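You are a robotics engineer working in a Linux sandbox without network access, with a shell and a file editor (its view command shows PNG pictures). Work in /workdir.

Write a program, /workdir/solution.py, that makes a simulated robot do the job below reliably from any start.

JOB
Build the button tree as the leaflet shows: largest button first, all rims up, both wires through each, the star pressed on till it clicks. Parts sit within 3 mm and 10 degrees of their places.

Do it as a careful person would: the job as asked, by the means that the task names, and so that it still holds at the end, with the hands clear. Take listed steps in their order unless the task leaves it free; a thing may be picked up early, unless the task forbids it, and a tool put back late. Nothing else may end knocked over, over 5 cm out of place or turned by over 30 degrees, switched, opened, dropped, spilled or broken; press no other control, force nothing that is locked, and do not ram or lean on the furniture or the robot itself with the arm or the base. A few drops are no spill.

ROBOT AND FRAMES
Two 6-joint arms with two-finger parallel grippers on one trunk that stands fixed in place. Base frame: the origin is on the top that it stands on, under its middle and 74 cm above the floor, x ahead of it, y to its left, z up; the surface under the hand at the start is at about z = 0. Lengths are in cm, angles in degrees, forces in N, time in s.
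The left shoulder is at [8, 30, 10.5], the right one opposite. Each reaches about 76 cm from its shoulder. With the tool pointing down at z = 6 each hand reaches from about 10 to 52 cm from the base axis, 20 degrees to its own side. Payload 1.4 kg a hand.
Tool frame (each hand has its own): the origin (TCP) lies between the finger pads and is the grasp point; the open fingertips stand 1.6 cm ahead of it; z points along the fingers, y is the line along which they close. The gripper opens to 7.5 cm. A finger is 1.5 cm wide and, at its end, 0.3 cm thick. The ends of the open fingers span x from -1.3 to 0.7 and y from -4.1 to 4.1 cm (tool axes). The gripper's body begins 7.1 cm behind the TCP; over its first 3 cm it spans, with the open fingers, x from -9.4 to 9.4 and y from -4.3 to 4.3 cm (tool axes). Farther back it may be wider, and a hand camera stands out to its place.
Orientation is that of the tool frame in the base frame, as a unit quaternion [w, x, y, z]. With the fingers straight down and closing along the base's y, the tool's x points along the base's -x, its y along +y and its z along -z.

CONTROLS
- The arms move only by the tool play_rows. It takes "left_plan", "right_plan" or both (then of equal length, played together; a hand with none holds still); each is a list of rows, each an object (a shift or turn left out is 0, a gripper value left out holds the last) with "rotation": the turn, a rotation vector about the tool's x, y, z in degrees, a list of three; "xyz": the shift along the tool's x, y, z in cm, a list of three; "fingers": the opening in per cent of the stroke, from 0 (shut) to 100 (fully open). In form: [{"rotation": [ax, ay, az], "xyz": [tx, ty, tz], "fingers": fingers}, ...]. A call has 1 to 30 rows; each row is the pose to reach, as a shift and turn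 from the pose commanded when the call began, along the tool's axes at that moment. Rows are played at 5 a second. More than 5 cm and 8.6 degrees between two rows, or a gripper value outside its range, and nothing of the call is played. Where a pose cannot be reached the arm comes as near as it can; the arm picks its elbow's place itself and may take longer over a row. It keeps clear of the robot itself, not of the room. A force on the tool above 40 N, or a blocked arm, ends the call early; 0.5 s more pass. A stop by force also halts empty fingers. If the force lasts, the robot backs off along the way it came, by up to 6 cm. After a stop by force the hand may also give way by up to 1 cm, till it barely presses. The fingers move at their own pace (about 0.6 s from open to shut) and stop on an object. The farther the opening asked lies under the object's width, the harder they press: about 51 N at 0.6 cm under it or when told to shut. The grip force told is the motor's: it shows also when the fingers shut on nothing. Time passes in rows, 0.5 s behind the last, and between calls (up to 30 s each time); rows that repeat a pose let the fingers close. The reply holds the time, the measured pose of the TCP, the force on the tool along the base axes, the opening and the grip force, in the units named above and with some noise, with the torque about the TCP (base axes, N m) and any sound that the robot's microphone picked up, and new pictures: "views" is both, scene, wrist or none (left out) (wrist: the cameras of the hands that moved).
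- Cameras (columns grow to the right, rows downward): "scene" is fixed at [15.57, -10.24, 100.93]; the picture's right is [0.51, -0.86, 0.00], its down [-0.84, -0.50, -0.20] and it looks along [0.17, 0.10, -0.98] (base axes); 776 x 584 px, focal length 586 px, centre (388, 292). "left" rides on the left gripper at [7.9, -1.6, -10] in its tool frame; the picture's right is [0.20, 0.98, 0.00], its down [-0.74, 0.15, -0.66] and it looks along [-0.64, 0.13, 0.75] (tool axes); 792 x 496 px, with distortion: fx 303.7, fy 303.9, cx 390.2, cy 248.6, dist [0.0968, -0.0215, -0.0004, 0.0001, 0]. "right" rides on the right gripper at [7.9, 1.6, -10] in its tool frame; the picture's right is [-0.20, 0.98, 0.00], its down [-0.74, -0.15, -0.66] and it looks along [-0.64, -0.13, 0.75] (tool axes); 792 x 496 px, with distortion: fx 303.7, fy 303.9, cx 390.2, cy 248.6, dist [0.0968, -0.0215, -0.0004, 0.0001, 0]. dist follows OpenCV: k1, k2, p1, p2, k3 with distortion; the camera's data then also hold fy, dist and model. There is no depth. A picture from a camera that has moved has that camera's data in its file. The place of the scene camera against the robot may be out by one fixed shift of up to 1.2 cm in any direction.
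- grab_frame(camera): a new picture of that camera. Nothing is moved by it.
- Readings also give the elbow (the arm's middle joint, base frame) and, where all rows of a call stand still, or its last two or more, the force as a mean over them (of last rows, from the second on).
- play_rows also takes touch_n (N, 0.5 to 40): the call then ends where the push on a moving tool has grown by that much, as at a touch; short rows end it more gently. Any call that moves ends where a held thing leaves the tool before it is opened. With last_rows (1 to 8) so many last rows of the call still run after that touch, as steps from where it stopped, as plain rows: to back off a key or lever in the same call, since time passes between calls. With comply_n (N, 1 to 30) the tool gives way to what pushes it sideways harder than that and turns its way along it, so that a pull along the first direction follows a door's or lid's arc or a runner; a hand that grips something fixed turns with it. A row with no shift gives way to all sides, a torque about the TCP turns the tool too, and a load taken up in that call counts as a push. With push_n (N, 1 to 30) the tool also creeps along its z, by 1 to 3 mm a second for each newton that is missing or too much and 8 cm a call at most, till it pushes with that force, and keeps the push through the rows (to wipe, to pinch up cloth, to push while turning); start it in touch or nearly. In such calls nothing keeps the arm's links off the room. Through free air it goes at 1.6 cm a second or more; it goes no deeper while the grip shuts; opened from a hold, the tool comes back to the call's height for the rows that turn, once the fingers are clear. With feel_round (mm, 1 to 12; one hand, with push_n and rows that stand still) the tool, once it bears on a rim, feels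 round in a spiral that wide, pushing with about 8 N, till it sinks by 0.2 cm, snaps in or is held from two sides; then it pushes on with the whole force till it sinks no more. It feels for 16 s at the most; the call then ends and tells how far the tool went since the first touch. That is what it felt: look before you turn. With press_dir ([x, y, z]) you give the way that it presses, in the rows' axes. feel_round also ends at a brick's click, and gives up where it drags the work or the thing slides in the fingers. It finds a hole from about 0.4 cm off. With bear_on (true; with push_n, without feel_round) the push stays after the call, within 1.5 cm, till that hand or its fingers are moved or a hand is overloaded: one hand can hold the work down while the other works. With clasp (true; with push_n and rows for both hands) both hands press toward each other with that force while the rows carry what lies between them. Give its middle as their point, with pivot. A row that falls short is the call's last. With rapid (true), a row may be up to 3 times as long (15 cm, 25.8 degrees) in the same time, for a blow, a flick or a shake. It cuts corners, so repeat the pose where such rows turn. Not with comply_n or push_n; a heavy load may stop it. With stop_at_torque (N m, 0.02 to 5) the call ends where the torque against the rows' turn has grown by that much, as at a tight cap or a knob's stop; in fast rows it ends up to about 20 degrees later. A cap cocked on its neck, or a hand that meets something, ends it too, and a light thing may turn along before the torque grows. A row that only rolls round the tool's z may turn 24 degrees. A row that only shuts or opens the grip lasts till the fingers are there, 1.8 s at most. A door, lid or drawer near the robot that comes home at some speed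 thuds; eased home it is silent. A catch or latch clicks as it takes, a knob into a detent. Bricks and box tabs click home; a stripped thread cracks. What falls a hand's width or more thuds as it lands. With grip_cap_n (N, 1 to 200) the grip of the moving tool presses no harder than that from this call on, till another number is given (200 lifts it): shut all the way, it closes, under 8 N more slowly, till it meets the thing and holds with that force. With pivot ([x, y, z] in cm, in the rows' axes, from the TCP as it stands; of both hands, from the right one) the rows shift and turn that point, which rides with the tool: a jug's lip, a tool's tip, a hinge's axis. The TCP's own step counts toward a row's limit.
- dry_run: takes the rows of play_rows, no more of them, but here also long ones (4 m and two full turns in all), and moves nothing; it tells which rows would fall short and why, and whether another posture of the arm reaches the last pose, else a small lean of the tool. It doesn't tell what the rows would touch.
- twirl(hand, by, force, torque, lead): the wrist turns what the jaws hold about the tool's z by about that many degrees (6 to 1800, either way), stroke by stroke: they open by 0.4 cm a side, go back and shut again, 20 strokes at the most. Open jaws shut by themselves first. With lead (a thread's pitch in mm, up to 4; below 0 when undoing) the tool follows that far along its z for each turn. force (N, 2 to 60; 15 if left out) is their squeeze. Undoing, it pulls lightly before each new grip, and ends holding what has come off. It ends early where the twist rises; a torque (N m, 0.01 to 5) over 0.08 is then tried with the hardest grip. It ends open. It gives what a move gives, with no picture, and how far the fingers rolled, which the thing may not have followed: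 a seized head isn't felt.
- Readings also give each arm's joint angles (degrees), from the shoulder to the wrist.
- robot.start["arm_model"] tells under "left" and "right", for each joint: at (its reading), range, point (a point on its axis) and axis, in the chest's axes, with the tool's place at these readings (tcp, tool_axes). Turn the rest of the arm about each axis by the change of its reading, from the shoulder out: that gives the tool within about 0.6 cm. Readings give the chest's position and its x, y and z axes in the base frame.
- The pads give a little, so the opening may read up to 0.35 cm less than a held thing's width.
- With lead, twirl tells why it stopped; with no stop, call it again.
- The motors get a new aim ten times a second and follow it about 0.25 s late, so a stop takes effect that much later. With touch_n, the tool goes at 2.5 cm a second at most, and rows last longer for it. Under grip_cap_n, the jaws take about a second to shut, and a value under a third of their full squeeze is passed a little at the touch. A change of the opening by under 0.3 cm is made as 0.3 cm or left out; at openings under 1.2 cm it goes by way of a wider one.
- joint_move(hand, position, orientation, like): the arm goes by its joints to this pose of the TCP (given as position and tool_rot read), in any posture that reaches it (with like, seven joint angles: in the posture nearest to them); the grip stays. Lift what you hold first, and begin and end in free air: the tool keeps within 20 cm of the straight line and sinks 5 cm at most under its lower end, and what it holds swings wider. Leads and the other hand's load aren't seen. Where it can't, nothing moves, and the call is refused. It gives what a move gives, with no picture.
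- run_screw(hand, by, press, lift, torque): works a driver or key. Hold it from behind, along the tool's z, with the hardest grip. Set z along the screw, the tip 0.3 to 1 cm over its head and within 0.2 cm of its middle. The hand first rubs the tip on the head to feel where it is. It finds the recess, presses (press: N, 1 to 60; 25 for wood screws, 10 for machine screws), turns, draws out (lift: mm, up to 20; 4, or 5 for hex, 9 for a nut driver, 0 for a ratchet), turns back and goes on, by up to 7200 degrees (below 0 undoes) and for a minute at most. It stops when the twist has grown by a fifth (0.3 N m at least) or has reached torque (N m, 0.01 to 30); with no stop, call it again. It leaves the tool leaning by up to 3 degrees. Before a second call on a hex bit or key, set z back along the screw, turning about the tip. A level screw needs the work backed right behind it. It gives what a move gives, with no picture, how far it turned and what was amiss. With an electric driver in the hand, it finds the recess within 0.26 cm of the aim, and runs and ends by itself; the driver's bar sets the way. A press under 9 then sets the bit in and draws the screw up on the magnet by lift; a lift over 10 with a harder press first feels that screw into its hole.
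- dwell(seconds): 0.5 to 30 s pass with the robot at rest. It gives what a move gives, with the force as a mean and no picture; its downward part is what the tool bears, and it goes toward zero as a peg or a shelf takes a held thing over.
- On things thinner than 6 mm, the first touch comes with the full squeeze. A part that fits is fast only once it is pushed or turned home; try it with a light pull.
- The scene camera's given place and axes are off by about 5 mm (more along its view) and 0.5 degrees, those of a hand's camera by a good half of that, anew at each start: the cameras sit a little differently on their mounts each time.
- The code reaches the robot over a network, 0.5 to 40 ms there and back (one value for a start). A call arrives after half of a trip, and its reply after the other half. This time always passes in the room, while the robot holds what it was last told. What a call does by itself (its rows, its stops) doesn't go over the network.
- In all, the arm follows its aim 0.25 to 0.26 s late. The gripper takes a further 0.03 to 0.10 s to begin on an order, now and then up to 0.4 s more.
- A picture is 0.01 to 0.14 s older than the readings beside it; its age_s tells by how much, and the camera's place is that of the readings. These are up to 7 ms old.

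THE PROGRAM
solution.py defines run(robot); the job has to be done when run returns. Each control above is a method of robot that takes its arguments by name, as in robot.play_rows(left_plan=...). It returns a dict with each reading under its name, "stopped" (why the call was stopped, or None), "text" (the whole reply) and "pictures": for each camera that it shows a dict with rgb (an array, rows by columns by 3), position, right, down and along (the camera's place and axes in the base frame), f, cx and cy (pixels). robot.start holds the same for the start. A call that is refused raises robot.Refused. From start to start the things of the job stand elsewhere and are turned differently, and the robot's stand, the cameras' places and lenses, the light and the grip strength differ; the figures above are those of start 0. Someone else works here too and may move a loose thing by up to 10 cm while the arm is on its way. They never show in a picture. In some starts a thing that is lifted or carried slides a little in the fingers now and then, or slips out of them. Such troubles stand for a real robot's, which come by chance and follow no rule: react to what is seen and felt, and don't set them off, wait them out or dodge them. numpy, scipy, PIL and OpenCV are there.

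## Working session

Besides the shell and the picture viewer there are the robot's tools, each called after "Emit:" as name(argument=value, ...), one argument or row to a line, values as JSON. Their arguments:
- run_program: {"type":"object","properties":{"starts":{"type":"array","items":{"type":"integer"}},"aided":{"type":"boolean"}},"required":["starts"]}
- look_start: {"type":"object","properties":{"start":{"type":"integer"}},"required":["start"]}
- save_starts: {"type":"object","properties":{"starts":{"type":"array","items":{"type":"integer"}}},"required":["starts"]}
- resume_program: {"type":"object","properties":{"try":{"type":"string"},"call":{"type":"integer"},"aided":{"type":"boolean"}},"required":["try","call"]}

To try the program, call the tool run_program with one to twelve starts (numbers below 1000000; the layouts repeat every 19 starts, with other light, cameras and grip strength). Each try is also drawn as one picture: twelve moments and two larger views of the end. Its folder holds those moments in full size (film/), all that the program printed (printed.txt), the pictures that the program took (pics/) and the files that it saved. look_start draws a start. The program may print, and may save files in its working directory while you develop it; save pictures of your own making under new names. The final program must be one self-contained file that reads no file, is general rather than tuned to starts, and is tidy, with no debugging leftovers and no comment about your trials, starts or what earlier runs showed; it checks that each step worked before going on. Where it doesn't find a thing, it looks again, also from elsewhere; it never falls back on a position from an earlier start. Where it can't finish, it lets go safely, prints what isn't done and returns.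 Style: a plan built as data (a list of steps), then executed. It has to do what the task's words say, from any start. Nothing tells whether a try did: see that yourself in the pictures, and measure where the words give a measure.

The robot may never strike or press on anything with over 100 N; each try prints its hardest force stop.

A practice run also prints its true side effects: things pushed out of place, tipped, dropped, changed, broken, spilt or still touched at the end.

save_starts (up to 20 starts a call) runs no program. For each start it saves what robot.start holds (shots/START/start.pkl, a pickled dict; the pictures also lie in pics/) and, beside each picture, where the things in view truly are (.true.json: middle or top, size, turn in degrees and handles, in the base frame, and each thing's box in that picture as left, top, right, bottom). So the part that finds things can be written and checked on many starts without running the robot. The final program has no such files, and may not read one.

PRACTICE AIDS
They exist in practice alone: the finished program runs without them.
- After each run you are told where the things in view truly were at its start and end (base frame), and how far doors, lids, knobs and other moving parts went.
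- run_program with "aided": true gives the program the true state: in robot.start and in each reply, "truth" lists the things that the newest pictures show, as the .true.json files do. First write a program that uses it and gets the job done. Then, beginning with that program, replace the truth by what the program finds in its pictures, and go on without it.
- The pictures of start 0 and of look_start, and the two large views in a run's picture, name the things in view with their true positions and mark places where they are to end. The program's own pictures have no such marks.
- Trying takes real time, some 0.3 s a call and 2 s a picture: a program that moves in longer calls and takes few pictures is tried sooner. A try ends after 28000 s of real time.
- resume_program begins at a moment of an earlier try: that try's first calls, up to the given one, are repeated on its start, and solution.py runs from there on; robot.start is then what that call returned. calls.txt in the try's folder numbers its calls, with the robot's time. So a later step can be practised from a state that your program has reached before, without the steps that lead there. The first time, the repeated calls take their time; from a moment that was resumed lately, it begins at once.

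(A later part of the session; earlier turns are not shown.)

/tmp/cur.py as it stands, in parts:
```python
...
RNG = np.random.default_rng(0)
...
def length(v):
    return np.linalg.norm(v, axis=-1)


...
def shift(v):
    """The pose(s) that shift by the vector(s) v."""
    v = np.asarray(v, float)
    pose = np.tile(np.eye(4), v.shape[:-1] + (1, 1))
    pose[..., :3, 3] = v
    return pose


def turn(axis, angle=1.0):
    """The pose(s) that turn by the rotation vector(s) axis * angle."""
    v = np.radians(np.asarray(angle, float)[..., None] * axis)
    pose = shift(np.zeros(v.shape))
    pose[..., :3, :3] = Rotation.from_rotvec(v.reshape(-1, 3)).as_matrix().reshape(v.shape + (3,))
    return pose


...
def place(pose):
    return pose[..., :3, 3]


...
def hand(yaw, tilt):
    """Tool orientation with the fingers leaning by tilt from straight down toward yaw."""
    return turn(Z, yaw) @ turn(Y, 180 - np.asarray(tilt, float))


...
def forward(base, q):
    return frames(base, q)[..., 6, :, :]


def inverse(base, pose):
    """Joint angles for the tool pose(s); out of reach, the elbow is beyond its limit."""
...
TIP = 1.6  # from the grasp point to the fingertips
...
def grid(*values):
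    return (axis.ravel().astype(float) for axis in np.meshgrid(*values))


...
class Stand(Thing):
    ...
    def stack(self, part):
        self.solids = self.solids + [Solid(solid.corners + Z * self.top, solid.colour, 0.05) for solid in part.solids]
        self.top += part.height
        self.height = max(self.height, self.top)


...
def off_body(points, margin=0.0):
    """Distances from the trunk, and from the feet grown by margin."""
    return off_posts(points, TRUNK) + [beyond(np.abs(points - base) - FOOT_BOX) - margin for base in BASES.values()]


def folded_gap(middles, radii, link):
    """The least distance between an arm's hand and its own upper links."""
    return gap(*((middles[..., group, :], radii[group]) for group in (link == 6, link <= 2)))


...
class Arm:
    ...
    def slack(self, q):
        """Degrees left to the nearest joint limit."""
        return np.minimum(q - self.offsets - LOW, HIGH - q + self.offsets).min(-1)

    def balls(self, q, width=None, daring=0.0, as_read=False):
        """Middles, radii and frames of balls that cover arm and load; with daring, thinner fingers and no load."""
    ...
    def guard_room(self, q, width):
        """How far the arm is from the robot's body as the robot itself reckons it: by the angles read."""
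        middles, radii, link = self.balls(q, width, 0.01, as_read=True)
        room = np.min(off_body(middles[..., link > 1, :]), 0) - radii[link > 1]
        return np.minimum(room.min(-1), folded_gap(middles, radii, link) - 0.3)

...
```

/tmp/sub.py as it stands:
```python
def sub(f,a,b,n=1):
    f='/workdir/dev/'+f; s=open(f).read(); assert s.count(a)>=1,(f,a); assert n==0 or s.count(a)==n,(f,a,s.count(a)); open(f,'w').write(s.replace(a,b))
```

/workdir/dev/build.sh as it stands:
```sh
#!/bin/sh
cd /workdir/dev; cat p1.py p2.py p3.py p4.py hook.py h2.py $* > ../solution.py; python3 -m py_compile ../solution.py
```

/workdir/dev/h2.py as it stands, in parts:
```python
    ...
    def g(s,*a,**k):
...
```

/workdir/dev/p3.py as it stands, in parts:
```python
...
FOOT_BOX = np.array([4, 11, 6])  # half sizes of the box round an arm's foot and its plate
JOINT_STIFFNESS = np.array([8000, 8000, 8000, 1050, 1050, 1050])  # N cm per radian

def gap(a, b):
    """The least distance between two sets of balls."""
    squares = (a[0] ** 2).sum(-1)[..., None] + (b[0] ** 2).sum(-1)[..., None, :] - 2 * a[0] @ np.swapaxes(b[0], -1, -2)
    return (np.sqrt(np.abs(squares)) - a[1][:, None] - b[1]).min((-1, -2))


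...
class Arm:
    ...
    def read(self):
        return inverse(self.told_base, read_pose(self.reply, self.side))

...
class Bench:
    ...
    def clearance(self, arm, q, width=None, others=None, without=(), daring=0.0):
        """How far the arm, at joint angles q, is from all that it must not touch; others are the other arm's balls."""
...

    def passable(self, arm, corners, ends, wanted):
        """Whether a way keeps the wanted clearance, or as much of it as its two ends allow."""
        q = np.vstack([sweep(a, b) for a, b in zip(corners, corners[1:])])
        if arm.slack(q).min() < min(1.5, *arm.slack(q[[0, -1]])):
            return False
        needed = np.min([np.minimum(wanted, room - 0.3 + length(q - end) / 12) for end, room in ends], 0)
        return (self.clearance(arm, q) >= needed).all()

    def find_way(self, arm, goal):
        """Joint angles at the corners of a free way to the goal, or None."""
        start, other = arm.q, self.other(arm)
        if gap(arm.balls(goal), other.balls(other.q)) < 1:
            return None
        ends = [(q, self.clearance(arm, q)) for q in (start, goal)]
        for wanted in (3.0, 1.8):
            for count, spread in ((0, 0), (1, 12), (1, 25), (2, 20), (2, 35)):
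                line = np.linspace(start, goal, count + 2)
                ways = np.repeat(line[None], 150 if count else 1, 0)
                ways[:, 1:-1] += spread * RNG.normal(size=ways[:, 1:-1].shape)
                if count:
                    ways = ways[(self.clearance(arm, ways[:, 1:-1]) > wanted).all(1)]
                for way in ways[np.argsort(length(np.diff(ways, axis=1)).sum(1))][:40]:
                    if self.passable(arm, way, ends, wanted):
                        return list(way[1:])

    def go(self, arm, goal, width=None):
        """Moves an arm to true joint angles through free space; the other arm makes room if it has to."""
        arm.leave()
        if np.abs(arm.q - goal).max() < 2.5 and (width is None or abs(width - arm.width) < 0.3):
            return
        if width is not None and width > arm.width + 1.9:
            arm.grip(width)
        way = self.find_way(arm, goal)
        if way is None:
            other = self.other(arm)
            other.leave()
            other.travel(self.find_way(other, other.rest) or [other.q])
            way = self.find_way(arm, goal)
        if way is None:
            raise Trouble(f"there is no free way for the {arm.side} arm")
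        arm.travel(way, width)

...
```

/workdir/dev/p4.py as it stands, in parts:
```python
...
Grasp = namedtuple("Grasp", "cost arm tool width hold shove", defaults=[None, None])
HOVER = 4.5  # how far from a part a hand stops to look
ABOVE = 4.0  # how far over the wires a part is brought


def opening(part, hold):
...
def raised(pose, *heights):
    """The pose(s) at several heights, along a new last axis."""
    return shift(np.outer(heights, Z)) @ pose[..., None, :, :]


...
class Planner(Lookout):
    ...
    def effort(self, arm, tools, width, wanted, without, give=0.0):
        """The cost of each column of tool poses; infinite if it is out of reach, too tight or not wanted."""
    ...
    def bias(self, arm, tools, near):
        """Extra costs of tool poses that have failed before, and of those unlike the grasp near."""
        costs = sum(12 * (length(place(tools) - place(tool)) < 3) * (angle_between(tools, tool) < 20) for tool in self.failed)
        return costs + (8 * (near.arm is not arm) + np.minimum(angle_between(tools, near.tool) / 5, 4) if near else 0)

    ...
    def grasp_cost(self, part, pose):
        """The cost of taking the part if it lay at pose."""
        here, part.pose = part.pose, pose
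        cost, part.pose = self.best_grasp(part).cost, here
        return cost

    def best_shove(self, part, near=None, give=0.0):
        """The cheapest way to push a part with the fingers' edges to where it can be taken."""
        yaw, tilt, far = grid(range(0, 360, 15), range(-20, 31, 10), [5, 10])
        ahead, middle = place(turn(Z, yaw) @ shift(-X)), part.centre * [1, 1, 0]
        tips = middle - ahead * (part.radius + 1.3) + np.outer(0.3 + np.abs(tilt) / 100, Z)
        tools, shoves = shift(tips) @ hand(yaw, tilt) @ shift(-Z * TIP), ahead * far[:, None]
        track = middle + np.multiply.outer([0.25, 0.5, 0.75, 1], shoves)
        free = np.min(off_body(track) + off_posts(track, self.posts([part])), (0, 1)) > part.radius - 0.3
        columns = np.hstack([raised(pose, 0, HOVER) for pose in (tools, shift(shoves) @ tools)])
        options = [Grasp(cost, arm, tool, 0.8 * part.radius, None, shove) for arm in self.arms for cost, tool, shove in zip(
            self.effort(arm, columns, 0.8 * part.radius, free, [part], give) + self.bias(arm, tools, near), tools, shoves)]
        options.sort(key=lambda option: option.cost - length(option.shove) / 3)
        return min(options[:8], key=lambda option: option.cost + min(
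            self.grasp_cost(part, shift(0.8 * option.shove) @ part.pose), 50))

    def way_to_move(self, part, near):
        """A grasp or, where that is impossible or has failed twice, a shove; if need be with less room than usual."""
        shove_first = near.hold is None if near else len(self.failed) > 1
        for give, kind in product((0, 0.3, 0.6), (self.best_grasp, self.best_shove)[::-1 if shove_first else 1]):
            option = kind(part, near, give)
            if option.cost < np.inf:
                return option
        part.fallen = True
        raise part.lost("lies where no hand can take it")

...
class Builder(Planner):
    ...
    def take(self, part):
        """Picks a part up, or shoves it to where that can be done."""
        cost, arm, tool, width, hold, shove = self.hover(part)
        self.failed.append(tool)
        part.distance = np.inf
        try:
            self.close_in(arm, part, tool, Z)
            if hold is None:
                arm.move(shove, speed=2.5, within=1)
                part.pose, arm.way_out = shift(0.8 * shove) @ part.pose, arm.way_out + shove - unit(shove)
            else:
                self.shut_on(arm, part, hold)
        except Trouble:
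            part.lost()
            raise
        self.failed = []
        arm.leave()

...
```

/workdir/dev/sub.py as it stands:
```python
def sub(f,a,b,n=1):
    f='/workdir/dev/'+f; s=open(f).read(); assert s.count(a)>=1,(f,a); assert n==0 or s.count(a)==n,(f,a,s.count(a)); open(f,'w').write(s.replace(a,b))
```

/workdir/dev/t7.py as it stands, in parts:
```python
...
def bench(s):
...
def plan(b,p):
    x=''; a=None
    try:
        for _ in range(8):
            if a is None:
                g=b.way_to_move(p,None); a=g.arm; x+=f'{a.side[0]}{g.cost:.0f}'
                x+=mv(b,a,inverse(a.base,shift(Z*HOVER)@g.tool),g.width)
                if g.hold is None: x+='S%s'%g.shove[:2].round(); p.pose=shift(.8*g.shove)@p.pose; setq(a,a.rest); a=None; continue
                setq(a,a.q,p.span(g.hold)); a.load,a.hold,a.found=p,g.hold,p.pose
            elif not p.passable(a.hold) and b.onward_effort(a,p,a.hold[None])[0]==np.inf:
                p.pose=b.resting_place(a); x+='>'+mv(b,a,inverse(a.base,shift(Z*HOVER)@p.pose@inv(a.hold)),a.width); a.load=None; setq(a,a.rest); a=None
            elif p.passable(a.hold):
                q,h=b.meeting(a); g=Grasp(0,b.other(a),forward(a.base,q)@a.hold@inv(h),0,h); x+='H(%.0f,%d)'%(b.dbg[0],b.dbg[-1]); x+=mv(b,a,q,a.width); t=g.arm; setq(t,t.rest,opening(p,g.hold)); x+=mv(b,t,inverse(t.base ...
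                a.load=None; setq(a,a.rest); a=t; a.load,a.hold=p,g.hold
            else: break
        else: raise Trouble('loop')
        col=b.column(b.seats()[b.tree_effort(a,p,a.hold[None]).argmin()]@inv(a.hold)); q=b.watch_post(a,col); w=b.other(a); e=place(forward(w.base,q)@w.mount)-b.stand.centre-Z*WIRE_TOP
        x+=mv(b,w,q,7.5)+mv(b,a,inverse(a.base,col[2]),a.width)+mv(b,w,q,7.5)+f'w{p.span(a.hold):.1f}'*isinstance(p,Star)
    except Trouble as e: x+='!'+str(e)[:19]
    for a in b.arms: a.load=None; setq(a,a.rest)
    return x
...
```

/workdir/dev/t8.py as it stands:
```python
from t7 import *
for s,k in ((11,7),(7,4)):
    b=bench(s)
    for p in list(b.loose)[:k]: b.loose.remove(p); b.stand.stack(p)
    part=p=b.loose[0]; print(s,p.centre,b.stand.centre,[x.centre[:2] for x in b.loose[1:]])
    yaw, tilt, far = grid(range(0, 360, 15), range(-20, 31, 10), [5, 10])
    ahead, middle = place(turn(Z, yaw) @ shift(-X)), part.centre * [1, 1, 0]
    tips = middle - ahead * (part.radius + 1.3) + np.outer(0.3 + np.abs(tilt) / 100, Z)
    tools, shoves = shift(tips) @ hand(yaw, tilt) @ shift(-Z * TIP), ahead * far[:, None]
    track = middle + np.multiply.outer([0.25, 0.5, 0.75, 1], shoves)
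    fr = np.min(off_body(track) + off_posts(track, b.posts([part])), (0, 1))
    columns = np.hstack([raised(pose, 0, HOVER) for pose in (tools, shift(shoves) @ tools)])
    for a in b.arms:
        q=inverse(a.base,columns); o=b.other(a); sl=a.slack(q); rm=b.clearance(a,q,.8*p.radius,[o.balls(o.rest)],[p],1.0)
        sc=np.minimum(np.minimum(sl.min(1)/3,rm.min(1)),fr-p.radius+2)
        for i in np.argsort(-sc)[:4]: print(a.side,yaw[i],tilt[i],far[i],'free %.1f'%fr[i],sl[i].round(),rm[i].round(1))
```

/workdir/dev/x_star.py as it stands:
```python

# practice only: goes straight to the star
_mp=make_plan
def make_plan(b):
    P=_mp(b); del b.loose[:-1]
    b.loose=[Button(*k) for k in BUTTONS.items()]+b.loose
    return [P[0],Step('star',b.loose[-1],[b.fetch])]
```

```bash
cd /workdir/dev; export OMP_NUM_THREADS=1; cat >> t8.py <<'E'
    if s==11:
      a=b.arms[1]; q=inverse(a.base,columns)
      for w in (2.0,0.8):
        m,r,l=a.balls(q,w,1.0); mv=m[...,l>1,:]; ob=off_body(mv)
        tr=(np.min(ob[:4],0)-r[l>1]).min(-1); ft=(np.min(ob[4:],0)-r[l>1]).min(-1); fo=folded_gap(m,r,l); gd=a.guard_room(q,w); sl=a.slack(q)
        for i in np.flatnonzero((far==10)&(yaw>=180)&(yaw<=225)&(tilt>=0)&(sl.min(1)>3)): print(w,yaw[i],tilt[i],'sl',sl[i].min().round(),'trunk',tr[i].min().round(1),'feet',ft[i].round(1),'fold',fo[i].round(1),'guard',gd[i].round(1))
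      break
E
python3 t8.py | tail -n +10
```

```text
2.0 180.0 0.0 sl 11.0 trunk 3.6 feet [2.8 3.7 1.3 2.4] fold [3.5 3.7 2.8 3.7] guard [1.9 2.7 0.3 1.4]
2.0 195.0 0.0 sl 7.0 trunk 4.5 feet [2.  2.9 1.7 3.6] fold [3.7 3.7 3.1 3.7] guard [1.  1.9 0.7 2.6]
2.0 210.0 0.0 sl 4.0 trunk 4.0 feet [1.2 2.1 1.9 4.5] fold [2.3 3.2 3.  3.7] guard [0.3 1.1 1.  3. ]
2.0 180.0 10.0 sl 16.0 trunk 4.1 feet [2.  3.5 1.3 2.4] fold [3.7 3.7 2.8 3.7] guard [1.  2.5 0.4 1.4]
2.0 195.0 10.0 sl 6.0 trunk 5.4 feet [1.2 2.7 2.1 3.8] fold [3.5 3.7 3.  3.7] guard [0.2 1.7 1.1 2.8]
2.0 180.0 20.0 sl 6.0 trunk 3.7 feet [1.4 3.3 1.4 2.4] fold [3.6 3.6 2.6 3.6] guard [0.4 2.3 0.4 1.4]
0.8 180.0 0.0 sl 11.0 trunk 3.6 feet [3.1 4.1 1.9 3. ] fold [3.5 3.7 2.8 3.7] guard [2.2 3.1 0.9 2. ]
0.8 195.0 0.0 sl 7.0 trunk 4.5 feet [2.4 3.3 1.9 4.2] fold [3.7 3.7 3.1 3.7] guard [1.4 2.3 1.3 3.2]
0.8 210.0 0.0 sl 4.0 trunk 4.0 feet [1.6 2.5 1.9 4.9] fold [2.3 3.2 3.  3.7] guard [0.6 1.5 1.1 3.4]
0.8 180.0 10.0 sl 16.0 trunk 4.1 feet [2.4 3.9 1.9 3. ] fold [3.7 3.7 2.8 3.7] guard [1.4 2.9 0.9 2. ]
0.8 195.0 10.0 sl 6.0 trunk 5.4 feet [1.7 3.1 2.7 4.3] fold [3.5 3.7 3.  3.7] guard [0.7 2.1 1.7 3.4]
0.8 180.0 20.0 sl 6.0 trunk 3.7 feet [1.8 3.7 2.  3. ] fold [3.6 3.6 2.6 3.6] guard [1.  2.7 1.  2. ]
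```

```bash
cd /workdir/dev; export OMP_NUM_THREADS=1; python3 - <<'E'
from sub import sub
sub('p4.py','''        yaw, tilt, far = grid(range(0, 360, 15), range(-20, 31, 10), [5, 10])
        ahead, middle = place(turn(Z, yaw) @ shift(-X)), part.centre * [1, 1, 0]
        tips = middle - ahead * (part.radius + 1.3) + np.outer(0.3 + np.abs(tilt) / 100, Z)
        tools, shoves = shift(tips) @ hand(yaw, tilt) @ shift(-Z * TIP), ahead * far[:, None]
''','''        yaw, tilt, roll, veer, far = grid(range(0, 360, 15), [-20, -10, 0, 15], [-16, 0, 16], [-22, 0, 22], [6, 10])
        ahead, middle = place(turn(Z, yaw + veer) @ shift(-X)), part.centre * [1, 1, 0]
        tips = middle - ahead * (part.radius + 1.2) + np.outer(0.3 + np.hypot(tilt, roll) / 100, Z)
        tools, shoves = shift(tips) @ hand(yaw, tilt) @ turn(X, roll) @ shift(-Z * TIP), ahead * far[:, None]
''')
sub('p4.py','''        options = [Grasp(cost, arm, tool, 0.8 * part.radius, None, shove) for arm in self.arms for cost, tool, shove in zip(
            self.effort(arm, columns, 0.8 * part.radius, free, [part], give) + self.bias(arm, tools, near), tools, shoves)]
        options.sort(key=lambda option: option.cost - length(option.shove) / 3)
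        return min(options[:8], key=lambda option: option.cost + min(
            self.grasp_cost(part, shift(0.8 * option.shove) @ part.pose), 50))
''','''        options = {}
        for arm in self.arms:
            costs = self.effort(arm, columns, SHOVE_WIDTH, free, [part], give) + self.bias(arm, tools, near) + np.abs(veer) / 20
            for k in np.argsort(costs)[:200]:
                options.setdefault((arm, *shoves[k].round(-1 + 1)//3), Grasp(costs[k], arm, tools[k], SHOVE_WIDTH, None, shoves[k]))
        return min(sorted(options.values(), key=lambda option: option.cost)[:12], key=lambda option: option.cost + min(
            self.grasp_cost(part, shift(0.7 * option.shove) @ part.pose), 50))
'''.replace('.round(-1 + 1)//3',' // 3'))
sub('p4.py','part.pose, arm.way_out = shift(0.8 * shove)','part.pose, arm.way_out = shift(0.7 * shove)')
sub('p4.py','''ABOVE = 4.0  # how far over the wires a part is brought
''','''ABOVE = 4.0  # how far over the wires a part is brought
SHOVE_WIDTH = 1.5
''')
E
cat > t8.py <<'E'
from t7 import *
for seed in range(6):
  os.environ['SEED']=str(seed)
  for s,k in ((11,7),(7,4),(2,7)):
    b=bench(s)
    for p in list(b.loose)[:k]: b.loose.remove(p); b.stand.stack(p)
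    p=b.loose[0]; t0=time.time(); print(s,plan(b,p),'%.0fs'%(time.time()-t0),end=' | ')
  print()
E
python3 t8.py
```

```text
11 l5S[-6.  1.]r36>r1H(5,385)#w0.7 7s | 7 l3S[-1.  6.]l8 2s | 2 r3S[-0. -6.]!the star lies where 3s | 
11 l4S[-6. -2.]r5S[8. 6.]l37>r1H(5,683)#w0.7 5s | 7 l3S[ 1. -6.]l3S[  1. -10.]r2# 3s | 2 r3S[-0. -6.]!the star lies where 3s | 
11 l3S[-6. -2.]r36>r1H(5,716)w0.7 6s | 7 l3S[-1.  6.]l8 2s | 2 r41>r1H(5,695)#w0.7 4s | 
11 r3S[-6. -2.]r36>r1H(5,330)#w0.7 6s | 7 l4S[ 4. -9.]l7 2s | 2 r4S[-0. -6.]!the star lies where 3s | 
11 l3S[-6. -2.]r39>r1H(5,398)#w0.7 6s | 7 l3S[-1.  6.]l7 2s | 2 r40>r1H(6,376)#w0.7 4s | 
11 r3S[-6. -2.]r36>r1H(5,315)#w0.7 9s | 7 l5S[ 4. -9.]l7 2s | 2 r2S[-0. -6.]!the star lies where 3s | 
```

```bash
cd /workdir/dev; export OMP_NUM_THREADS=1; python3 - <<'E'
from sub import sub
sub('p4.py','''        columns = np.hstack([raised(pose, 0, HOVER) for pose in (tools, shift(shoves) @ tools)])
''','''        free &= (track[-1, :, 0] > min(middle[0] + 4, 10)) & (np.abs(track[-1, :, 1]) < max(abs(middle[1]), 40))
        columns = np.hstack([raised(pose, 0, HOVER) for pose in (tools, shift(shoves) @ tools)])
''')
sub('p4.py','''        return min(sorted(options.values(), key=lambda option: option.cost)[:12], key=lambda option: option.cost + min(
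            self.grasp_cost(part, shift(0.7 * option.shove) @ part.pose), 50))
''','''        options = sorted(options.values(), key=lambda option: option.cost)[:12]
        options = [option._replace(cost=option.cost + self.grasp_cost(part, shift(0.8 * option.shove) @ part.pose))
                   if option.cost < np.inf else option for option in options]
        return min(options, key=lambda option: option.cost)
''')
sub('p4.py','part.pose, arm.way_out = shift(0.7 * shove)','part.pose, arm.way_out = shift(0.8 * shove)')
sub('p4.py','product((0, 0.3, 0.6), (','product((0, 0.3, 0.6, 0.9), (')
sub('p4.py','''            if option.cost < np.inf:
                return option
''','''            if option.cost < np.inf:
                self.give = give
                return option
''')
sub('t7.py',"""x+=f'{a.side[0]}{g.cost:.0f}'""","""x+=f'{a.side[0]}{g.cost:.0f}'+f'g{b.give}'*(b.give>0)""")
E
python3 t8.py
```

```text
11 r46g0.3S[9. 4.]r37>r1H(5,700)w0.7 5s | 7 l11S[ 4. -9.]l7 2s | 2 r40g0.3>r2H(6,743)#w0.7 3s | 
11 !the star lies where 1s | 7 l11g0.6S[ 4. -9.]l7 2s | 2 r39g0.3>r1H(6,388)#w0.7 3s | 
11 r41g0.3S[9. 4.]r37>r1H(5,659)#w0.7 5s | 7 l11S[ 4. -9.]l7 2s | 2 r41g0.3>r1H(5,409)#w0.7 3s | 
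11 r41g0.3S[9. 4.]r37>r1H(5,721)#w0.7 5s | 7 l11S[ 4. -9.]l7 1s | 2 r39g0.3>r1H(5,692)#w0.7 3s | 
11 r46g0.9!there is no free wa 4s | 7 l10S[ 1. -6.]l7 1s | 2 r40g0.3>r1H(5,798)w0.7 3s | 
11 r41g0.3S[9. 4.]r37>r1H(5,700)#w0.7 4s | 7 l12S[ 4. -9.]l7 1s | 2 r39g0.3>r1H(5,767)w0.7 3s | 
```

```bash
cd /workdir/dev; export OMP_NUM_THREADS=1; python3 - <<'E'
from sub import sub
sub('p4.py','''        free &= (track[-1, :, 0] > min(middle[0] + 4, 10)) & (np.abs(track[-1, :, 1]) < max(abs(middle[1]), 40))
''','''        nearest = min(middle[0] + 4, 10) if give < 0.5 else -3  # toward the table's edge only as a last resort
        free &= (track[-1, :, 0] > nearest) & (np.abs(track[-1, :, 1]) < max(abs(middle[1]), 40))
''')
E
python3 t8.py;  SEED=2 python3 t7.py | grep '!\|S\|g0' | cut -c1-170; ./build.sh x_star.py
```

```text
11 r46g0.3S[9. 4.]r37>r1H(5,700)w0.7 5s | 7 l11S[ 4. -9.]l7 2s | 2 r40g0.3>r2H(6,743)#w0.7 3s | 
11 !the star lies where 1s | 7 l11g0.6S[ 4. -9.]l7 2s | 2 r39g0.3>r1H(6,388)#w0.7 3s | 
11 r41g0.3S[9. 4.]r37>r1H(5,659)#w0.7 5s | 7 l11S[ 4. -9.]l7 2s | 2 r41g0.3>r1H(5,409)#w0.7 3s | 
11 r41g0.3S[9. 4.]r37>r1H(5,721)#w0.7 5s | 7 l11S[ 4. -9.]l7 1s | 2 r39g0.3>r1H(5,692)#w0.7 3s | 
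11 l39g0.6S[-6.  1.]r36!there is no free wa 5s | 7 l10S[ 1. -6.]l7 2s | 2 r40g0.3>r1H(5,773)w0.7 3s | 
11 r41g0.3S[9. 4.]r37>r1H(5,718)#w0.7 5s | 7 l12S[ 4. -9.]l7 1s | 2 r39g0.3>r1H(5,737)w0.7 3s | 
0 r1 l1 l2 r1 l1 r1 l1 r3S[-2.  6.]r1H(4,741)w0.7 7s
2 r1 l1# l1 l1 l1 r2 l2 r41g0.3>r1H(6,383)#w0.7 9s
7 r1 l1 l1 r1 l11S[ 4. -9.]l7 r2 l2 r1H(5,359)#w0.7 7s
11 r1 l1# l7 r2 r1# l1# l1# r41g0.3!there is no free wa 12s
```

```bash
cd /workdir/dev; export OMP_NUM_THREADS=1; python3 - <<'E'
from sub import sub
sub('p3.py','def passable(self, arm, corners, ends, wanted):','def is_free(self, arm, corners, width, ends, wanted):')
sub('p3.py','return (self.clearance(arm, q) >= needed).all()','return (self.clearance(arm, q, width) >= needed).all()')
sub('p3.py','def find_way(self, arm, goal):','def find_way(self, arm, goal, width=None):')
sub('p3.py','if gap(arm.balls(goal), other','if gap(arm.balls(goal, width), other')
sub('p3.py','ends = [(q, self.clearance(arm, q)) for','ends = [(q, self.clearance(arm, q, width)) for')
sub('p3.py','self.clearance(arm, ways[:, 1:-1]) > wanted','self.clearance(arm, ways[:, 1:-1], width) > wanted')
sub('p3.py','self.passable(arm, way, ends, wanted)','self.is_free(arm, way, width, ends, wanted)')
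a=open('p3.py').read().replace('way = self.find_way(arm, goal)','way = self.find_way(arm, goal, width)'); open('p3.py','w').write(a)
E
cat > /tmp/q4.py <<'E'
import sys; sys.path.insert(0,'/workdir/dev')
from t7 import *
for seed in range(14):
    os.environ['SEED']=str(seed)
    b=bench(11)
    for p in list(b.loose)[:7]: b.loose.remove(p); b.stand.stack(p)
    p=b.loose[0]; a=b.arms[1]; q=np.array([110,-20,45,66,-10,-47.]); d=place(forward(a.told_base,q-a.offsets))-place(forward(a.base,q))
    print(seed,'read-true',d.round(1),plan(b,p))
E
python3 /tmp/q4.py; grep -h -A2 "survey depth" ../runs/019_*/say.txt | grep -v "survey\|--" | cut -c1-70
```

```text
0 read-true [-1.7 -0.5 -0.2] r46g0.3S[9. 4.]r37>r1H(5,712)w0.7
1 read-true [ 2.1 -1.6 -0.3] !the star lies where
2 read-true [-0.2 -0.8 -0.5] r41g0.3S[9. 4.]r37>r1H(5,378)#w0.7
3 read-true [-0.2 -0.4  0.4] r41g0.3S[9. 4.]r37>r1H(5,703)#w0.7
4 read-true [ 0.8 -2.1  0.1] l39g0.6S[-6.  1.]r36!there is no free wa
5 read-true [-0.3 -1.  -0.4] r41g0.3S[9. 4.]r37>r1H(5,727)#w0.7
6 read-true [-2.5  1.5 -0.5] r42g0.3S[9. 4.]r36>r1H(5,477)#w0.7
7 read-true [-1.8  0.4 -0.6] r42g0.3S[9. 4.]r37>r1H(5,731)#w0.7
8 read-true [-1.9  1.2  0.3] r11g0.3S[9. 4.]r6H(5,676)#w0.7
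9 read-true [ 1.4 -0.8 -0.5] l39g0.6S[-6.  1.]r37>r1H(5,688)#w0.7
10 read-true [ 3.6 -0.8  0.3] !the star lies where
11 read-true [0.  0.5 0.2] r9g0.3S[9. 4.]r5H(5,732)#w0.7
12 read-true [ 1.2 -2.6 -0.3] r44g0.6S[-6.  1.]r37>r1H(5,743)#w0.7
13 read-true [-2.5 -0.4 -0.8] r39g0.6S[-6.  1.]r37>r1H(5,430)#w0.7
  left [ 0.    0.59 -1.79  1.16  0.61  1.64  0.06  0.11 -0.12]
  right [ 0.28  0.38  0.84  1.43 -0.53 -0.14 -0.07 -0.11 -0.06]
  left [ 0.66 -0.06 -0.44  5.25  2.13 -0.15 -0.52 -0.07  0.15]
  right [ 1.68  0.07  0.51  4.08 -0.27 -0.73  0.52  0.07  0.03]
  left [ 0.68  0.27 -1.23  4.89  0.18  4.08 -0.23 -0.06 -0.18]
  right [ 0.75  0.23 -0.85  0.94 -1.49 -0.5   0.22  0.06 -0.11]
  left [ 0.81  0.52 -1.16 -1.13 -2.11  0.13  0.09  0.07 -0.19]
  right [-0.49  0.21  0.35  0.64  1.33  2.17 -0.1  -0.06 -0.16]
  left [ 0.74  0.3  -1.37 -2.09 -0.4   2.74 -0.12  0.08 -0.15]
  right [ 0.17  0.13 -0.83 -1.86 -0.18 -0.96  0.1  -0.09 -0.14]
  left [-1.04  0.12 -0.27 -0.26  3.89 -1.48  0.02  0.18  0.1 ]
  right [-0.36 -0.31  0.64  1.58 -1.52  0.47 -0.05 -0.2   0.02]
  left [ 0.42  0.16 -0.52  5.1   0.01  1.5  -0.01 -0.01  0.07]
  right [-0.16  0.4  -0.02 -5.21 -0.09  1.32  0.01  0.01 -0.44]
  left [-0.35  0.06 -0.1   0.28 -2.   -0.22  0.46 -0.01 -0.02]
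  right [-0.09 -0.15 -0.24  1.5  -2.97  1.51 -0.47  0.02  0.04]
  left [ 0.12  0.14 -0.42  1.54 -0.16 -2.58  0.05  0.06 -0.02]
  right [-0.45  0.04  0.17  4.4   0.63  0.62 -0.06 -0.07  0.15]
  left [ 0.07  0.01 -0.94 -0.54  1.66 -0.36 -0.06  0.05 -0.09]
  right [-0.49  0.29  0.02 -1.42 -0.25 -0.01  0.06 -0.06 -0.15]
  left [-0.37  0.27 -0.62  0.17  0.59  0.8   0.21  0.05 -0.02]
  right [-0.44 -0.04  1.12 -0.74  1.42  2.05 -0.23 -0.05  0.02]
  left [-0.5   0.14 -1.01 -0.98  2.08 -0.61  0.2   0.07 -0.05]
  right [ 0.4  -0.16  0.59 -0.16 -2.39  0.23 -0.2  -0.08 -0.05]
```

```bash
cd /workdir/dev; export OMP_NUM_THREADS=1; python3 - <<'E'
from sub import sub
sub('p3.py','''        for wanted in (3.0, 1.8):
            for count, spread in ((0, 0), (1, 12), (1, 25), (2, 20), (2, 35)):
                line = np.linspace(start, goal, count + 2)
                ways = np.repeat(line[None], 150 if count else 1, 0)
                ways[:, 1:-1] += spread * RNG.normal(size=ways[:, 1:-1].shape)
                if count:
                    ways = ways[(self.clearance(arm, ways[:, 1:-1], width) > wanted).all(1)]
                for way in ways[np.argsort(length(np.diff(ways, axis=1)).sum(1))][:40]:
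                    if self.is_free(arm, way, width, ends, wanted):
                        return list(way[1:])
''','''        for wanted in (3.0, 1.8):
            for corners in DETOURS:
                ways = np.array([[start, goal]])
                for along, spread in corners:
                    q = start + along * (goal - start) + spread * RNG.normal(size=(150, 6))
                    q = q[(arm.slack(q) > 2) & (self.clearance(arm, q, width) > wanted)]
                    ways = np.insert(np.resize(ways, (len(q), *ways.shape[1:])), -1, q, 1) if len(ways) else ways
                for way in ways[np.argsort(length(np.diff(ways, axis=1)).sum(1))][:40]:
                    if self.is_free(arm, way, width, ends, wanted):
                        return list(way[1:])
''')
sub('p3.py','''JOINT_STIFFNESS =''','''# Kinds of ways to try; each corner is given by how far along it lies and how widely it is scattered.
DETOURS = [[], [(0.5, 12)], [(0.5, 25)], [(0.3, 20), (0.7, 20)], [(0.05, 10), (0.5, 20), (0.95, 10)], [(0.3, 35), (0.7, 35)]]
JOINT_STIFFNESS =''')
E
python3 /tmp/q4.py | grep -c '!';  SEED=2 python3 t7.py | grep '!\|S\|g0' | cut -c1-170; ./build.sh x_star.py
```

```text
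2
0 r1 l1 l2 r1 l1 r1 l1 r3S[-2.  6.]r1H(4,741)w0.7 6s
2 r1 l1# l1 l1 l1 r2 l2 r41g0.3>r1H(6,372)#w0.7 9s
7 r1 l1 l1 r1 l11S[ 4. -9.]l7 r2 l2 r1H(6,334)#w0.7 7s
11 r1 l1# l7 r2 r1# l1# l1# r41g0.3S[9. 4.]r37>r1H(5,695)w0.7 9s
```

Emit:
run_program(
  starts=[11,30,49,68,21],
  aided=true,
)

```text
start 11: the program ran to its end; ended at 249 s after 128 calls; force stops 0; side effects: bt star is still touched; picture: runs/022_start11/film.png
truly, at the start (base frame, cm): tree stand middle [32.6, 10.9, 6.4], turned 144.0 degrees; coat button middle [25.7, -24.1, 0.4], turned 51.0 degrees; coat button middle [20.3, -12.8, 0.4], turned 160.0 degrees; coat button middle [17.0, 36.5, 0.4], turned -67.0 degrees; coat button middle [9.3, -3.4, 0.4], turned -59.0 degrees; coat button middle [16.1, 17.3, 0.4], turned -28.0 degrees; coat button middle [22.8, -2.6, 0.4], turned -76.0 degrees; coat button middle [35.1, -5.6, 0.4], turned -17.0 degrees; tree star middle [3.0, -16.1, 0.9], turned -178.0 degrees; stock box middle [56.5, -32.5, 4.1], turned -90.0 degrees; stock box middle [56.5, 39.5, 4.1], turned -90.0 degrees; leaflet middle [51.8, 2.8, 13.3], turned -91.0 degrees; stock box middle [56.5, -52.5, 4.1], turned -90.0 degrees
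truly, at the end (base frame, cm): tree stand middle [32.6, 10.9, 6.4], turned 144.0 degrees; coat button middle [25.7, -24.1, 0.4], turned 51.0 degrees; coat button middle [20.3, -12.8, 0.4], turned 160.0 degrees; coat button middle [17.0, 36.5, 0.4], turned -67.0 degrees; coat button middle [9.3, -3.4, 0.4], turned -59.0 degrees; coat button middle [16.1, 17.3, 0.4], turned -28.0 degrees; coat button middle [22.8, -2.6, 0.4], turned -76.0 degrees; coat button middle [35.1, -5.6, 0.4], turned -17.0 degrees; tree star middle [26.0, -5.8, 13.1], turned 173.0 degrees; leaflet middle [51.8, 2.8, 13.3], turned -91.0 degrees; stock box middle [56.5, -32.5, 4.1], turned -90.0 degrees
The button tree is built.

start 30: the program ran to its end; ended at 333 s after 166 calls; force stops 0; side effects: bt star is still touched; picture: runs/022_start30/film.png
truly, at the start (base frame, cm): tree stand middle [32.6, 10.9, 6.4], turned 144.0 degrees; coat button middle [25.7, -24.1, 0.4], turned 51.0 degrees; coat button middle [20.3, -12.8, 0.4], turned 160.0 degrees; coat button middle [17.0, 36.5, 0.4], turned -67.0 degrees; coat button middle [9.3, -3.4, 0.4], turned -59.0 degrees; coat button middle [16.1, 17.3, 0.4], turned -28.0 degrees; coat button middle [22.8, -2.6, 0.4], turned -76.0 degrees; coat button middle [35.1, -5.6, 0.4], turned -17.0 degrees; tree star middle [3.0, -16.1, 0.9], turned -178.0 degrees; stock box middle [56.5, -32.5, 4.1], turned -90.0 degrees; stock box middle [56.5, 39.5, 4.1], turned -90.0 degrees; leaflet middle [51.8, 2.8, 13.3], turned -91.0 degrees; stock box middle [56.5, -52.5, 4.1], turned -90.0 degrees
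truly, at the end (base frame, cm): tree stand middle [32.6, 10.9, 6.4], turned 144.0 degrees; coat button middle [25.7, -24.1, 0.4], turned 51.0 degrees; coat button middle [20.3, -12.8, 0.4], turned 160.0 degrees; coat button middle [17.0, 36.5, 0.4], turned -67.0 degrees; coat button middle [9.3, -3.4, 0.4], turned -59.0 degrees; coat button middle [16.1, 17.3, 0.4], turned -28.0 degrees; coat button middle [22.8, -2.6, 0.4], turned -76.0 degrees; coat button middle [35.1, -5.6, 0.4], turned -17.0 degrees; tree star middle [17.4, 7.6, 11.8], turned 177.0 degrees; leaflet middle [51.8, 2.8, 13.3], turned -91.0 degrees
look over the table: the cameras' views do not agree
The button tree is built.

start 49: the program ran to its end; ended at 258 s after 142 calls; force stops 0; side effects: bt star is still touched; picture: runs/022_start49/film.png
truly, at the start (base frame, cm): tree stand middle [32.6, 10.9, 6.4], turned 144.0 degrees; coat button middle [25.7, -24.1, 0.4], turned 51.0 degrees; coat button middle [20.3, -12.8, 0.4], turned 160.0 degrees; coat button middle [17.0, 36.5, 0.4], turned -67.0 degrees; coat button middle [9.3, -3.4, 0.4], turned -59.0 degrees; coat button middle [16.1, 17.3, 0.4], turned -28.0 degrees; coat button middle [22.8, -2.6, 0.4], turned -76.0 degrees; coat button middle [35.1, -5.6, 0.4], turned -17.0 degrees; tree star middle [3.0, -16.1, 0.9], turned -178.0 degrees; stock box middle [56.5, -32.5, 4.1], turned -90.0 degrees; stock box middle [56.5, 39.5, 4.1], turned -90.0 degrees; leaflet middle [51.8, 2.8, 13.3], turned -91.0 degrees; stock box middle [56.5, -52.5, 4.1], turned -90.0 degrees
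truly, at the end (base frame, cm): tree stand middle [32.6, 10.9, 6.4], turned 144.0 degrees; coat button middle [25.7, -24.1, 0.4], turned 51.0 degrees; coat button middle [27.3, -13.4, 0.4], turned 160.0 degrees; coat button middle [17.0, 36.5, 0.4], turned -67.0 degrees; coat button middle [9.3, -3.4, 0.4], turned -59.0 degrees; coat button middle [16.1, 17.3, 0.4], turned -28.0 degrees; coat button middle [22.8, -2.6, 0.4], turned -76.0 degrees; coat button middle [35.1, -5.6, 0.4], turned -17.0 degrees; tree star middle [19.3, 6.6, 12.6], turned 172.0 degrees; leaflet middle [51.8, 2.8, 13.3], turned -91.0 degrees
The button tree is built.

start 68: the program ran to its end; ended at 331 s after 155 calls; force stops 0; side effects: bt star is still touched; picture: runs/022_start68/film.png
truly, at the start (base frame, cm): tree stand middle [32.6, 10.9, 6.4], turned 144.0 degrees; coat button middle [25.7, -24.1, 0.4], turned 51.0 degrees; coat button middle [20.3, -12.8, 0.4], turned 160.0 degrees; coat button middle [17.0, 36.5, 0.4], turned -67.0 degrees; coat button middle [9.3, -3.4, 0.4], turned -59.0 degrees; coat button middle [16.1, 17.3, 0.4], turned -28.0 degrees; coat button middle [22.8, -2.6, 0.4], turned -76.0 degrees; coat button middle [35.1, -5.6, 0.4], turned -17.0 degrees; tree star middle [3.0, -16.1, 0.9], turned -178.0 degrees; stock box middle [56.5, -32.5, 4.1], turned -90.0 degrees; stock box middle [56.5, 39.5, 4.1], turned -90.0 degrees; leaflet middle [51.8, 2.8, 13.3], turned -91.0 degrees; stock box middle [56.5, -52.5, 4.1], turned -90.0 degrees
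truly, at the end (base frame, cm): tree stand middle [32.6, 10.9, 6.4], turned 144.0 degrees; coat button middle [25.7, -24.1, 0.4], turned 51.0 degrees; coat button middle [20.3, -12.8, 0.4], turned 160.0 degrees; coat button middle [17.0, 36.5, 0.4], turned -67.0 degrees; coat button middle [9.3, -3.4, 0.4], turned -59.0 degrees; coat button middle [16.1, 17.3, 0.4], turned -28.0 degrees; coat button middle [22.8, -2.6, 0.4], turned -76.0 degrees; coat button middle [35.1, -5.6, 0.4], turned -17.0 degrees; tree star middle [35.5, -17.6, 11.2], turned 157.0 degrees; leaflet middle [51.8, 2.8, 13.3], turned -91.0 degrees; stock box middle [56.5, -32.5, 4.1], turned -90.0 degrees; stock box middle [56.5, -52.5, 4.1], turned -90.0 degrees
The button tree is built.

start 21: the program ran to its end; ended at 184 s after 99 calls; force stops 0; side effects: bt star is still touched; picture: runs/022_start21/film.png
truly, at the start (base frame, cm): tree stand middle [39.3, 5.4, 6.4], turned -69.0 degrees; coat button middle [38.2, -18.9, 0.4], turned 150.0 degrees; coat button middle [33.0, -7.3, 0.4], turned 97.0 degrees; coat button middle [42.3, 28.2, 0.4], turned 29.0 degrees; coat button middle [23.2, -2.7, 0.4], turned 107.0 degrees; coat button middle [23.2, 24.7, 0.4], turned -167.0 degrees; coat button middle [45.7, -11.8, 0.4], turned 18.0 degrees; coat button middle [14.4, 11.0, 0.4], turned 90.0 degrees; tree star middle [12.8, -21.5, 0.9], turned -13.0 degrees; stock box middle [66.5, 34.5, 4.1], turned -90.0 degrees; stock box middle [66.5, -37.5, 4.1], turned -90.0 degrees; leaflet middle [62.4, -4.5, 13.3], turned -93.0 degrees; stock box middle [66.5, -57.5, 4.1], turned -90.0 degrees; gable panel middle [45.4, 70.4, 4.4], turned -90.0 degrees;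 cottage roof middle [24.0, 69.5, 4.5], turned -90.0 degrees
truly, at the end (base frame, cm): tree stand middle [39.3, 5.4, 6.4], turned -69.0 degrees; coat button middle [38.2, -18.9, 0.4], turned 150.0 degrees; coat button middle [33.0, -7.3, 0.4], turned 97.0 degrees; coat button middle [42.3, 28.2, 0.4], turned 29.0 degrees; coat button middle [23.2, -2.7, 0.4], turned 107.0 degrees; coat button middle [23.2, 24.7, 0.4], turned -167.0 degrees; coat button middle [45.7, -11.8, 0.4], turned 18.0 degrees; coat button middle [14.4, 11.0, 0.4], turned 90.0 degrees; tree star middle [33.6, -14.2, 11.0], turned -172.0 degrees; leaflet middle [62.4, -4.5, 13.3], turned -93.0 degrees; stock box middle [66.5, -37.5, 4.1], turned -90.0 degrees
The button tree is built.
```

```bash
cd /workdir/runs; for s in 11 30 49 68 21; do echo == $s; grep -v "feel_load\|inspect\|pin_stand\|button:\|meeting" 022_start$s/say.txt | cut -c1-150; done
```

```text
== 11
[103s #0-46 cpu34.3] survey depth 38.0
  left [ 0.55 -0.08 -0.98  5.86  2.15  0.06 -0.41 -0.11  0.21]
  right [ 1.27  0.19  0.2   4.23 -0.29 -0.75  0.4   0.12  0.01]
  stand: e[ 0.1  -0.08] z0.00 yaw e36
  star: e[ 0.71 -1.3 ] z1.51 yaw e1
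[134s #46-49 cpu2.7] hover cost 44.8 right shove [9.27 3.75 0.  ]
[140s #49-54 cpu0.2] close_in star right w 1.52 at [ -0.21 -17.94   1.9 ] tilt 0 q [136. -17.  52.  55.  -0. -44.] star: e[ 0.25 -0.47] z1.72 yaw e1 F
[166s #56-63 cpu4.8] hover cost 6.6 right shove [ 5.8  -1.55  0.  ]
[174s #63-71 cpu0.2] close_in star right w 1.48 at [  6.82 -15.27   2.  ] tilt 22 q [ 91.  -8.  46.  64.  19. -78.] star: e[ 0.07 -0.56] z1.53 yaw e1 
[193s #74-81 cpu3.2] hover cost 38.8 right shove None
[199s #81-86 cpu0.2] close_in star right w 6.19 at [ 14.53 -18.55   1.79] tilt 14 q [ 28. -24.  61.  58.  13.  71.] star: e[-0.21 -0.47] z1.54 yaw e-0
[213s #89-95 cpu1.3] put_aside 
[217s #95-97 cpu1.4] hover cost 0.8 right shove None
[224s #97-103 cpu0.2] close_in star right w 4.22 at [ 28.09 -15.78   2.2 ] tilt 10 q [ 37.  -0.  38.  43.   2. -11.] star: e[ 0.11 -0.18] z1.13 yaw e2
[245s #111-124 cpu0.5] close_in star left w 2.51 at [25.23 -4.05 13.62] tilt 54 q [-49. -12.  40.  10. -17. -60.] star: e[-0.21  0.28] z11.53 yaw e1 F
[249s #106-127 cpu1.8] hand_over 
end t 248.8 calls 128 cpu 54.71487383
== 30
[94s #44] survey TROUBLE the cameras' views do not agree
[94s #44-44 cpu0.0] recover 
[204s #44-89 cpu35.2] survey depth 38.0
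  left [ 1.72 -0.08 -2.01  6.41  2.1   0.58 -0.77  0.17  0.04]
  right [ 1.67  0.38 -0.37  4.75 -0.23 -0.71  0.79 -0.17 -0.07]
  stand: e[-0.01 -0.27] z-0.00 yaw e36
  star: e[ 0.77 -1.48] z1.53 yaw e2
[238s #89-93 cpu2.9] hover cost 45.5 right shove [9.27 3.75 0.  ]
[247s #93-104 cpu0.2] close_in star right w 1.47 at [ -0.22 -18.43   1.9 ] tilt 0 q [137. -16.  51.  55.  -0. -43.] star: e[ 0.14 -1.03] z1.64 yaw e2 
[271s #106-113 cpu3.7] hover cost 7.4 right shove [ 9.66 -2.59  0.  ]
[280s #113-122 cpu0.2] close_in star right w 1.52 at [  6.48 -15.91   2.  ] tilt 22 q [ 93. -10.  47.  64.  18. -77.] star: e[ 0.06 -0.96] z1.62 yaw e
[298s #124-130 cpu2.6] hover cost 3.8 right shove None
[306s #130-139 cpu0.2] close_in star right w 4.22 at [ 15.39 -21.23   2.2 ] tilt 4 q [ 45. -29.  58.  58.  -3.  47.] star: e[ 0.48 -0.96] z1.22 yaw e2
[328s #147-161 cpu0.5] close_in star left w 2.49 at [15.45  9.56 11.82] tilt 59 q [-49. -71.  68.  35.  -8. -63.] star: e[-0.64  0.06] z9.86 yaw e3 F 
[333s #142-165 cpu1.8] hand_over 
end t 332.8 calls 166 cpu 67.286511435
== 49
[103s #0-46 cpu33.8] survey depth 38.0
  left [ 0.63 -0.09 -1.38  5.93  2.01  0.28 -0.41  0.03  0.11]
  right [ 1.27  0.11  0.11  4.24 -0.24 -0.55  0.41 -0.03 -0.1 ]
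  stand: e[-0.05 -0.03] z0.00 yaw e36
  star: e[ 0.48 -1.14] z1.55 yaw e2
[134s #46-49 cpu2.5] hover cost 45.0 right shove [9.27 3.75 0.  ]
[139s #49-54 cpu0.2] close_in star right w 1.44 at [ -0.58 -18.03   1.9 ] tilt 0 q [136. -15.  51.  55.  -0. -44.] star: e[-0.08 -0.61] z1.59 yaw e1 F
[164s #56-63 cpu4.3] hover cost 37.3 right shove [ 8.66 -5.    0.  ]
[172s #63-72 cpu0.2] close_in star right w 1.44 at [  7.29 -14.26   2.  ] tilt 22 q [ 86.  -6.  45.  61.  20. -68.] star: e[-0.2  -0.66] z1.48 yaw e2 
[194s #77-83 cpu3.1] hover cost 38.6 right shove None
[203s #83-92 cpu0.2] close_in star right w 6.22 at [ 14.21 -21.67   1.75] tilt 26 q [47.  7. 44. 66.  4.  7.] star: e[-0.15 -0.26] z1.39 yaw e1 F [1.9
[221s #96-105 cpu1.5] put_aside 
[226s #105-107 cpu1.4] hover cost 1.0 right shove None
[234s #107-116 cpu0.2] close_in star right w 4.18 at [ 17.06 -14.24   2.2 ] tilt 10 q [ 60. -15.  50.  46.  -3.  24.] star: e[ 0.08 -0.24] z1.27 yaw e
[254s #124-138 cpu0.5] close_in star left w 2.55 at [18.8   7.61 13.57] tilt 49 q [-31. -33.  50.  37. -38. -51.] star: e[-0.23 -0.55] z11.47 yaw e-1 
[258s #119-141 cpu1.8] hand_over 
end t 257.9 calls 142 cpu 53.661741258
== 68
[224s #0-82 cpu45.3] survey depth 38.0
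  left [ 1.07  0.33 -1.24  5.97  2.33  0.48 -0.76  0.03  0.03]
  right [ 1.75  0.21  0.61  3.93 -0.06 -0.71  0.75 -0.02 -0.  ]
  stand: e[-0.04 -0.14] z0.00 yaw e36
  star: e[ 0.78 -1.01] z1.40 yaw e2
[233s #82-85 cpu3.4] hover cost 42.6 right shove [9.27 3.75 0.  ]
[240s #85-91 cpu0.2] close_in star right w 1.54 at [ -0.11 -18.47   1.9 ] tilt 0 q [137. -16.  52.  54.  -0. -44.] star: e[ 0.29 -1.02] z1.65 yaw e1 F
[264s #93-100 cpu4.5] hover cost 7.3 right shove [ 9.21 -3.91  0.  ]
[273s #100-110 cpu0.2] close_in star right w 1.47 at [  8.01 -13.95   2.  ] tilt 22 q [ 82.  -8.  46.  57.  22. -55.] star: e[ 0.18 -0.96] z1.51 yaw e
[296s #114-122 cpu4.3] hover cost 4.3 right shove None
[304s #122-131 cpu0.2] close_in star right w 4.19 at [ 14.28 -19.25   2.22] tilt 4 q [ 51. -27.  58.  58.  -4.  66.] star: e[ 0.3  -0.61] z1.34 yaw e2
[327s #139-151 cpu0.5] close_in star left w 2.53 at [ 35.83 -16.44  11.83] tilt 68 q [-47.  23.  15. -15. -28. -39.] star: e[ 0.56 -0.31] z10.14 yaw e
[331s #134-154 cpu1.8] hand_over 
end t 330.7 calls 155 cpu 63.3389225
== 21
[99s #0-45 cpu29.0] survey depth 45.9
  left [-0.24  0.24 -1.05  0.28  4.17 -1.26 -0.31  0.08  0.08]
  right [ 0.85  0.02 -0.11  2.19 -2.14  1.06  0.31 -0.08 -0.06]
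  stand: e[ 0.13 -0.04] z-0.00 yaw e69
  star: e[0.51 0.14] z1.45 yaw e1
[121s #45-47 cpu1.7] hover cost 37.9 right shove None
[132s #47-59 cpu0.2] close_in star right w 6.18 at [ 13.14 -21.85   1.79] tilt 20 q [22. -9. 55. 62. 11. 31.] star: e[ 0.24 -0.06] z1.14 yaw e0 F [ 2.
[148s #63-69 cpu1.4] put_aside 
[153s #69-71 cpu1.2] hover cost 1.5 right shove None
[159s #71-77 cpu0.2] close_in star right w 4.16 at [ 19.92 -21.45   2.22] tilt 4 q [ 29. -17.  52.  51.  -1.  25.] star: e[ 0.12 -0.22] z1.15 yaw e0 F
[180s #85-95 cpu0.5] close_in star left w 2.51 at [ 32.44 -12.71  11.12] tilt 75 q [-54.  14.  42. -41.   3. -67.] star: e[-0.23  0.45] z9.97 yaw e1 F
[183s #80-98 cpu1.8] hand_over 
end t 183.3 calls 99 cpu 38.996694435
```

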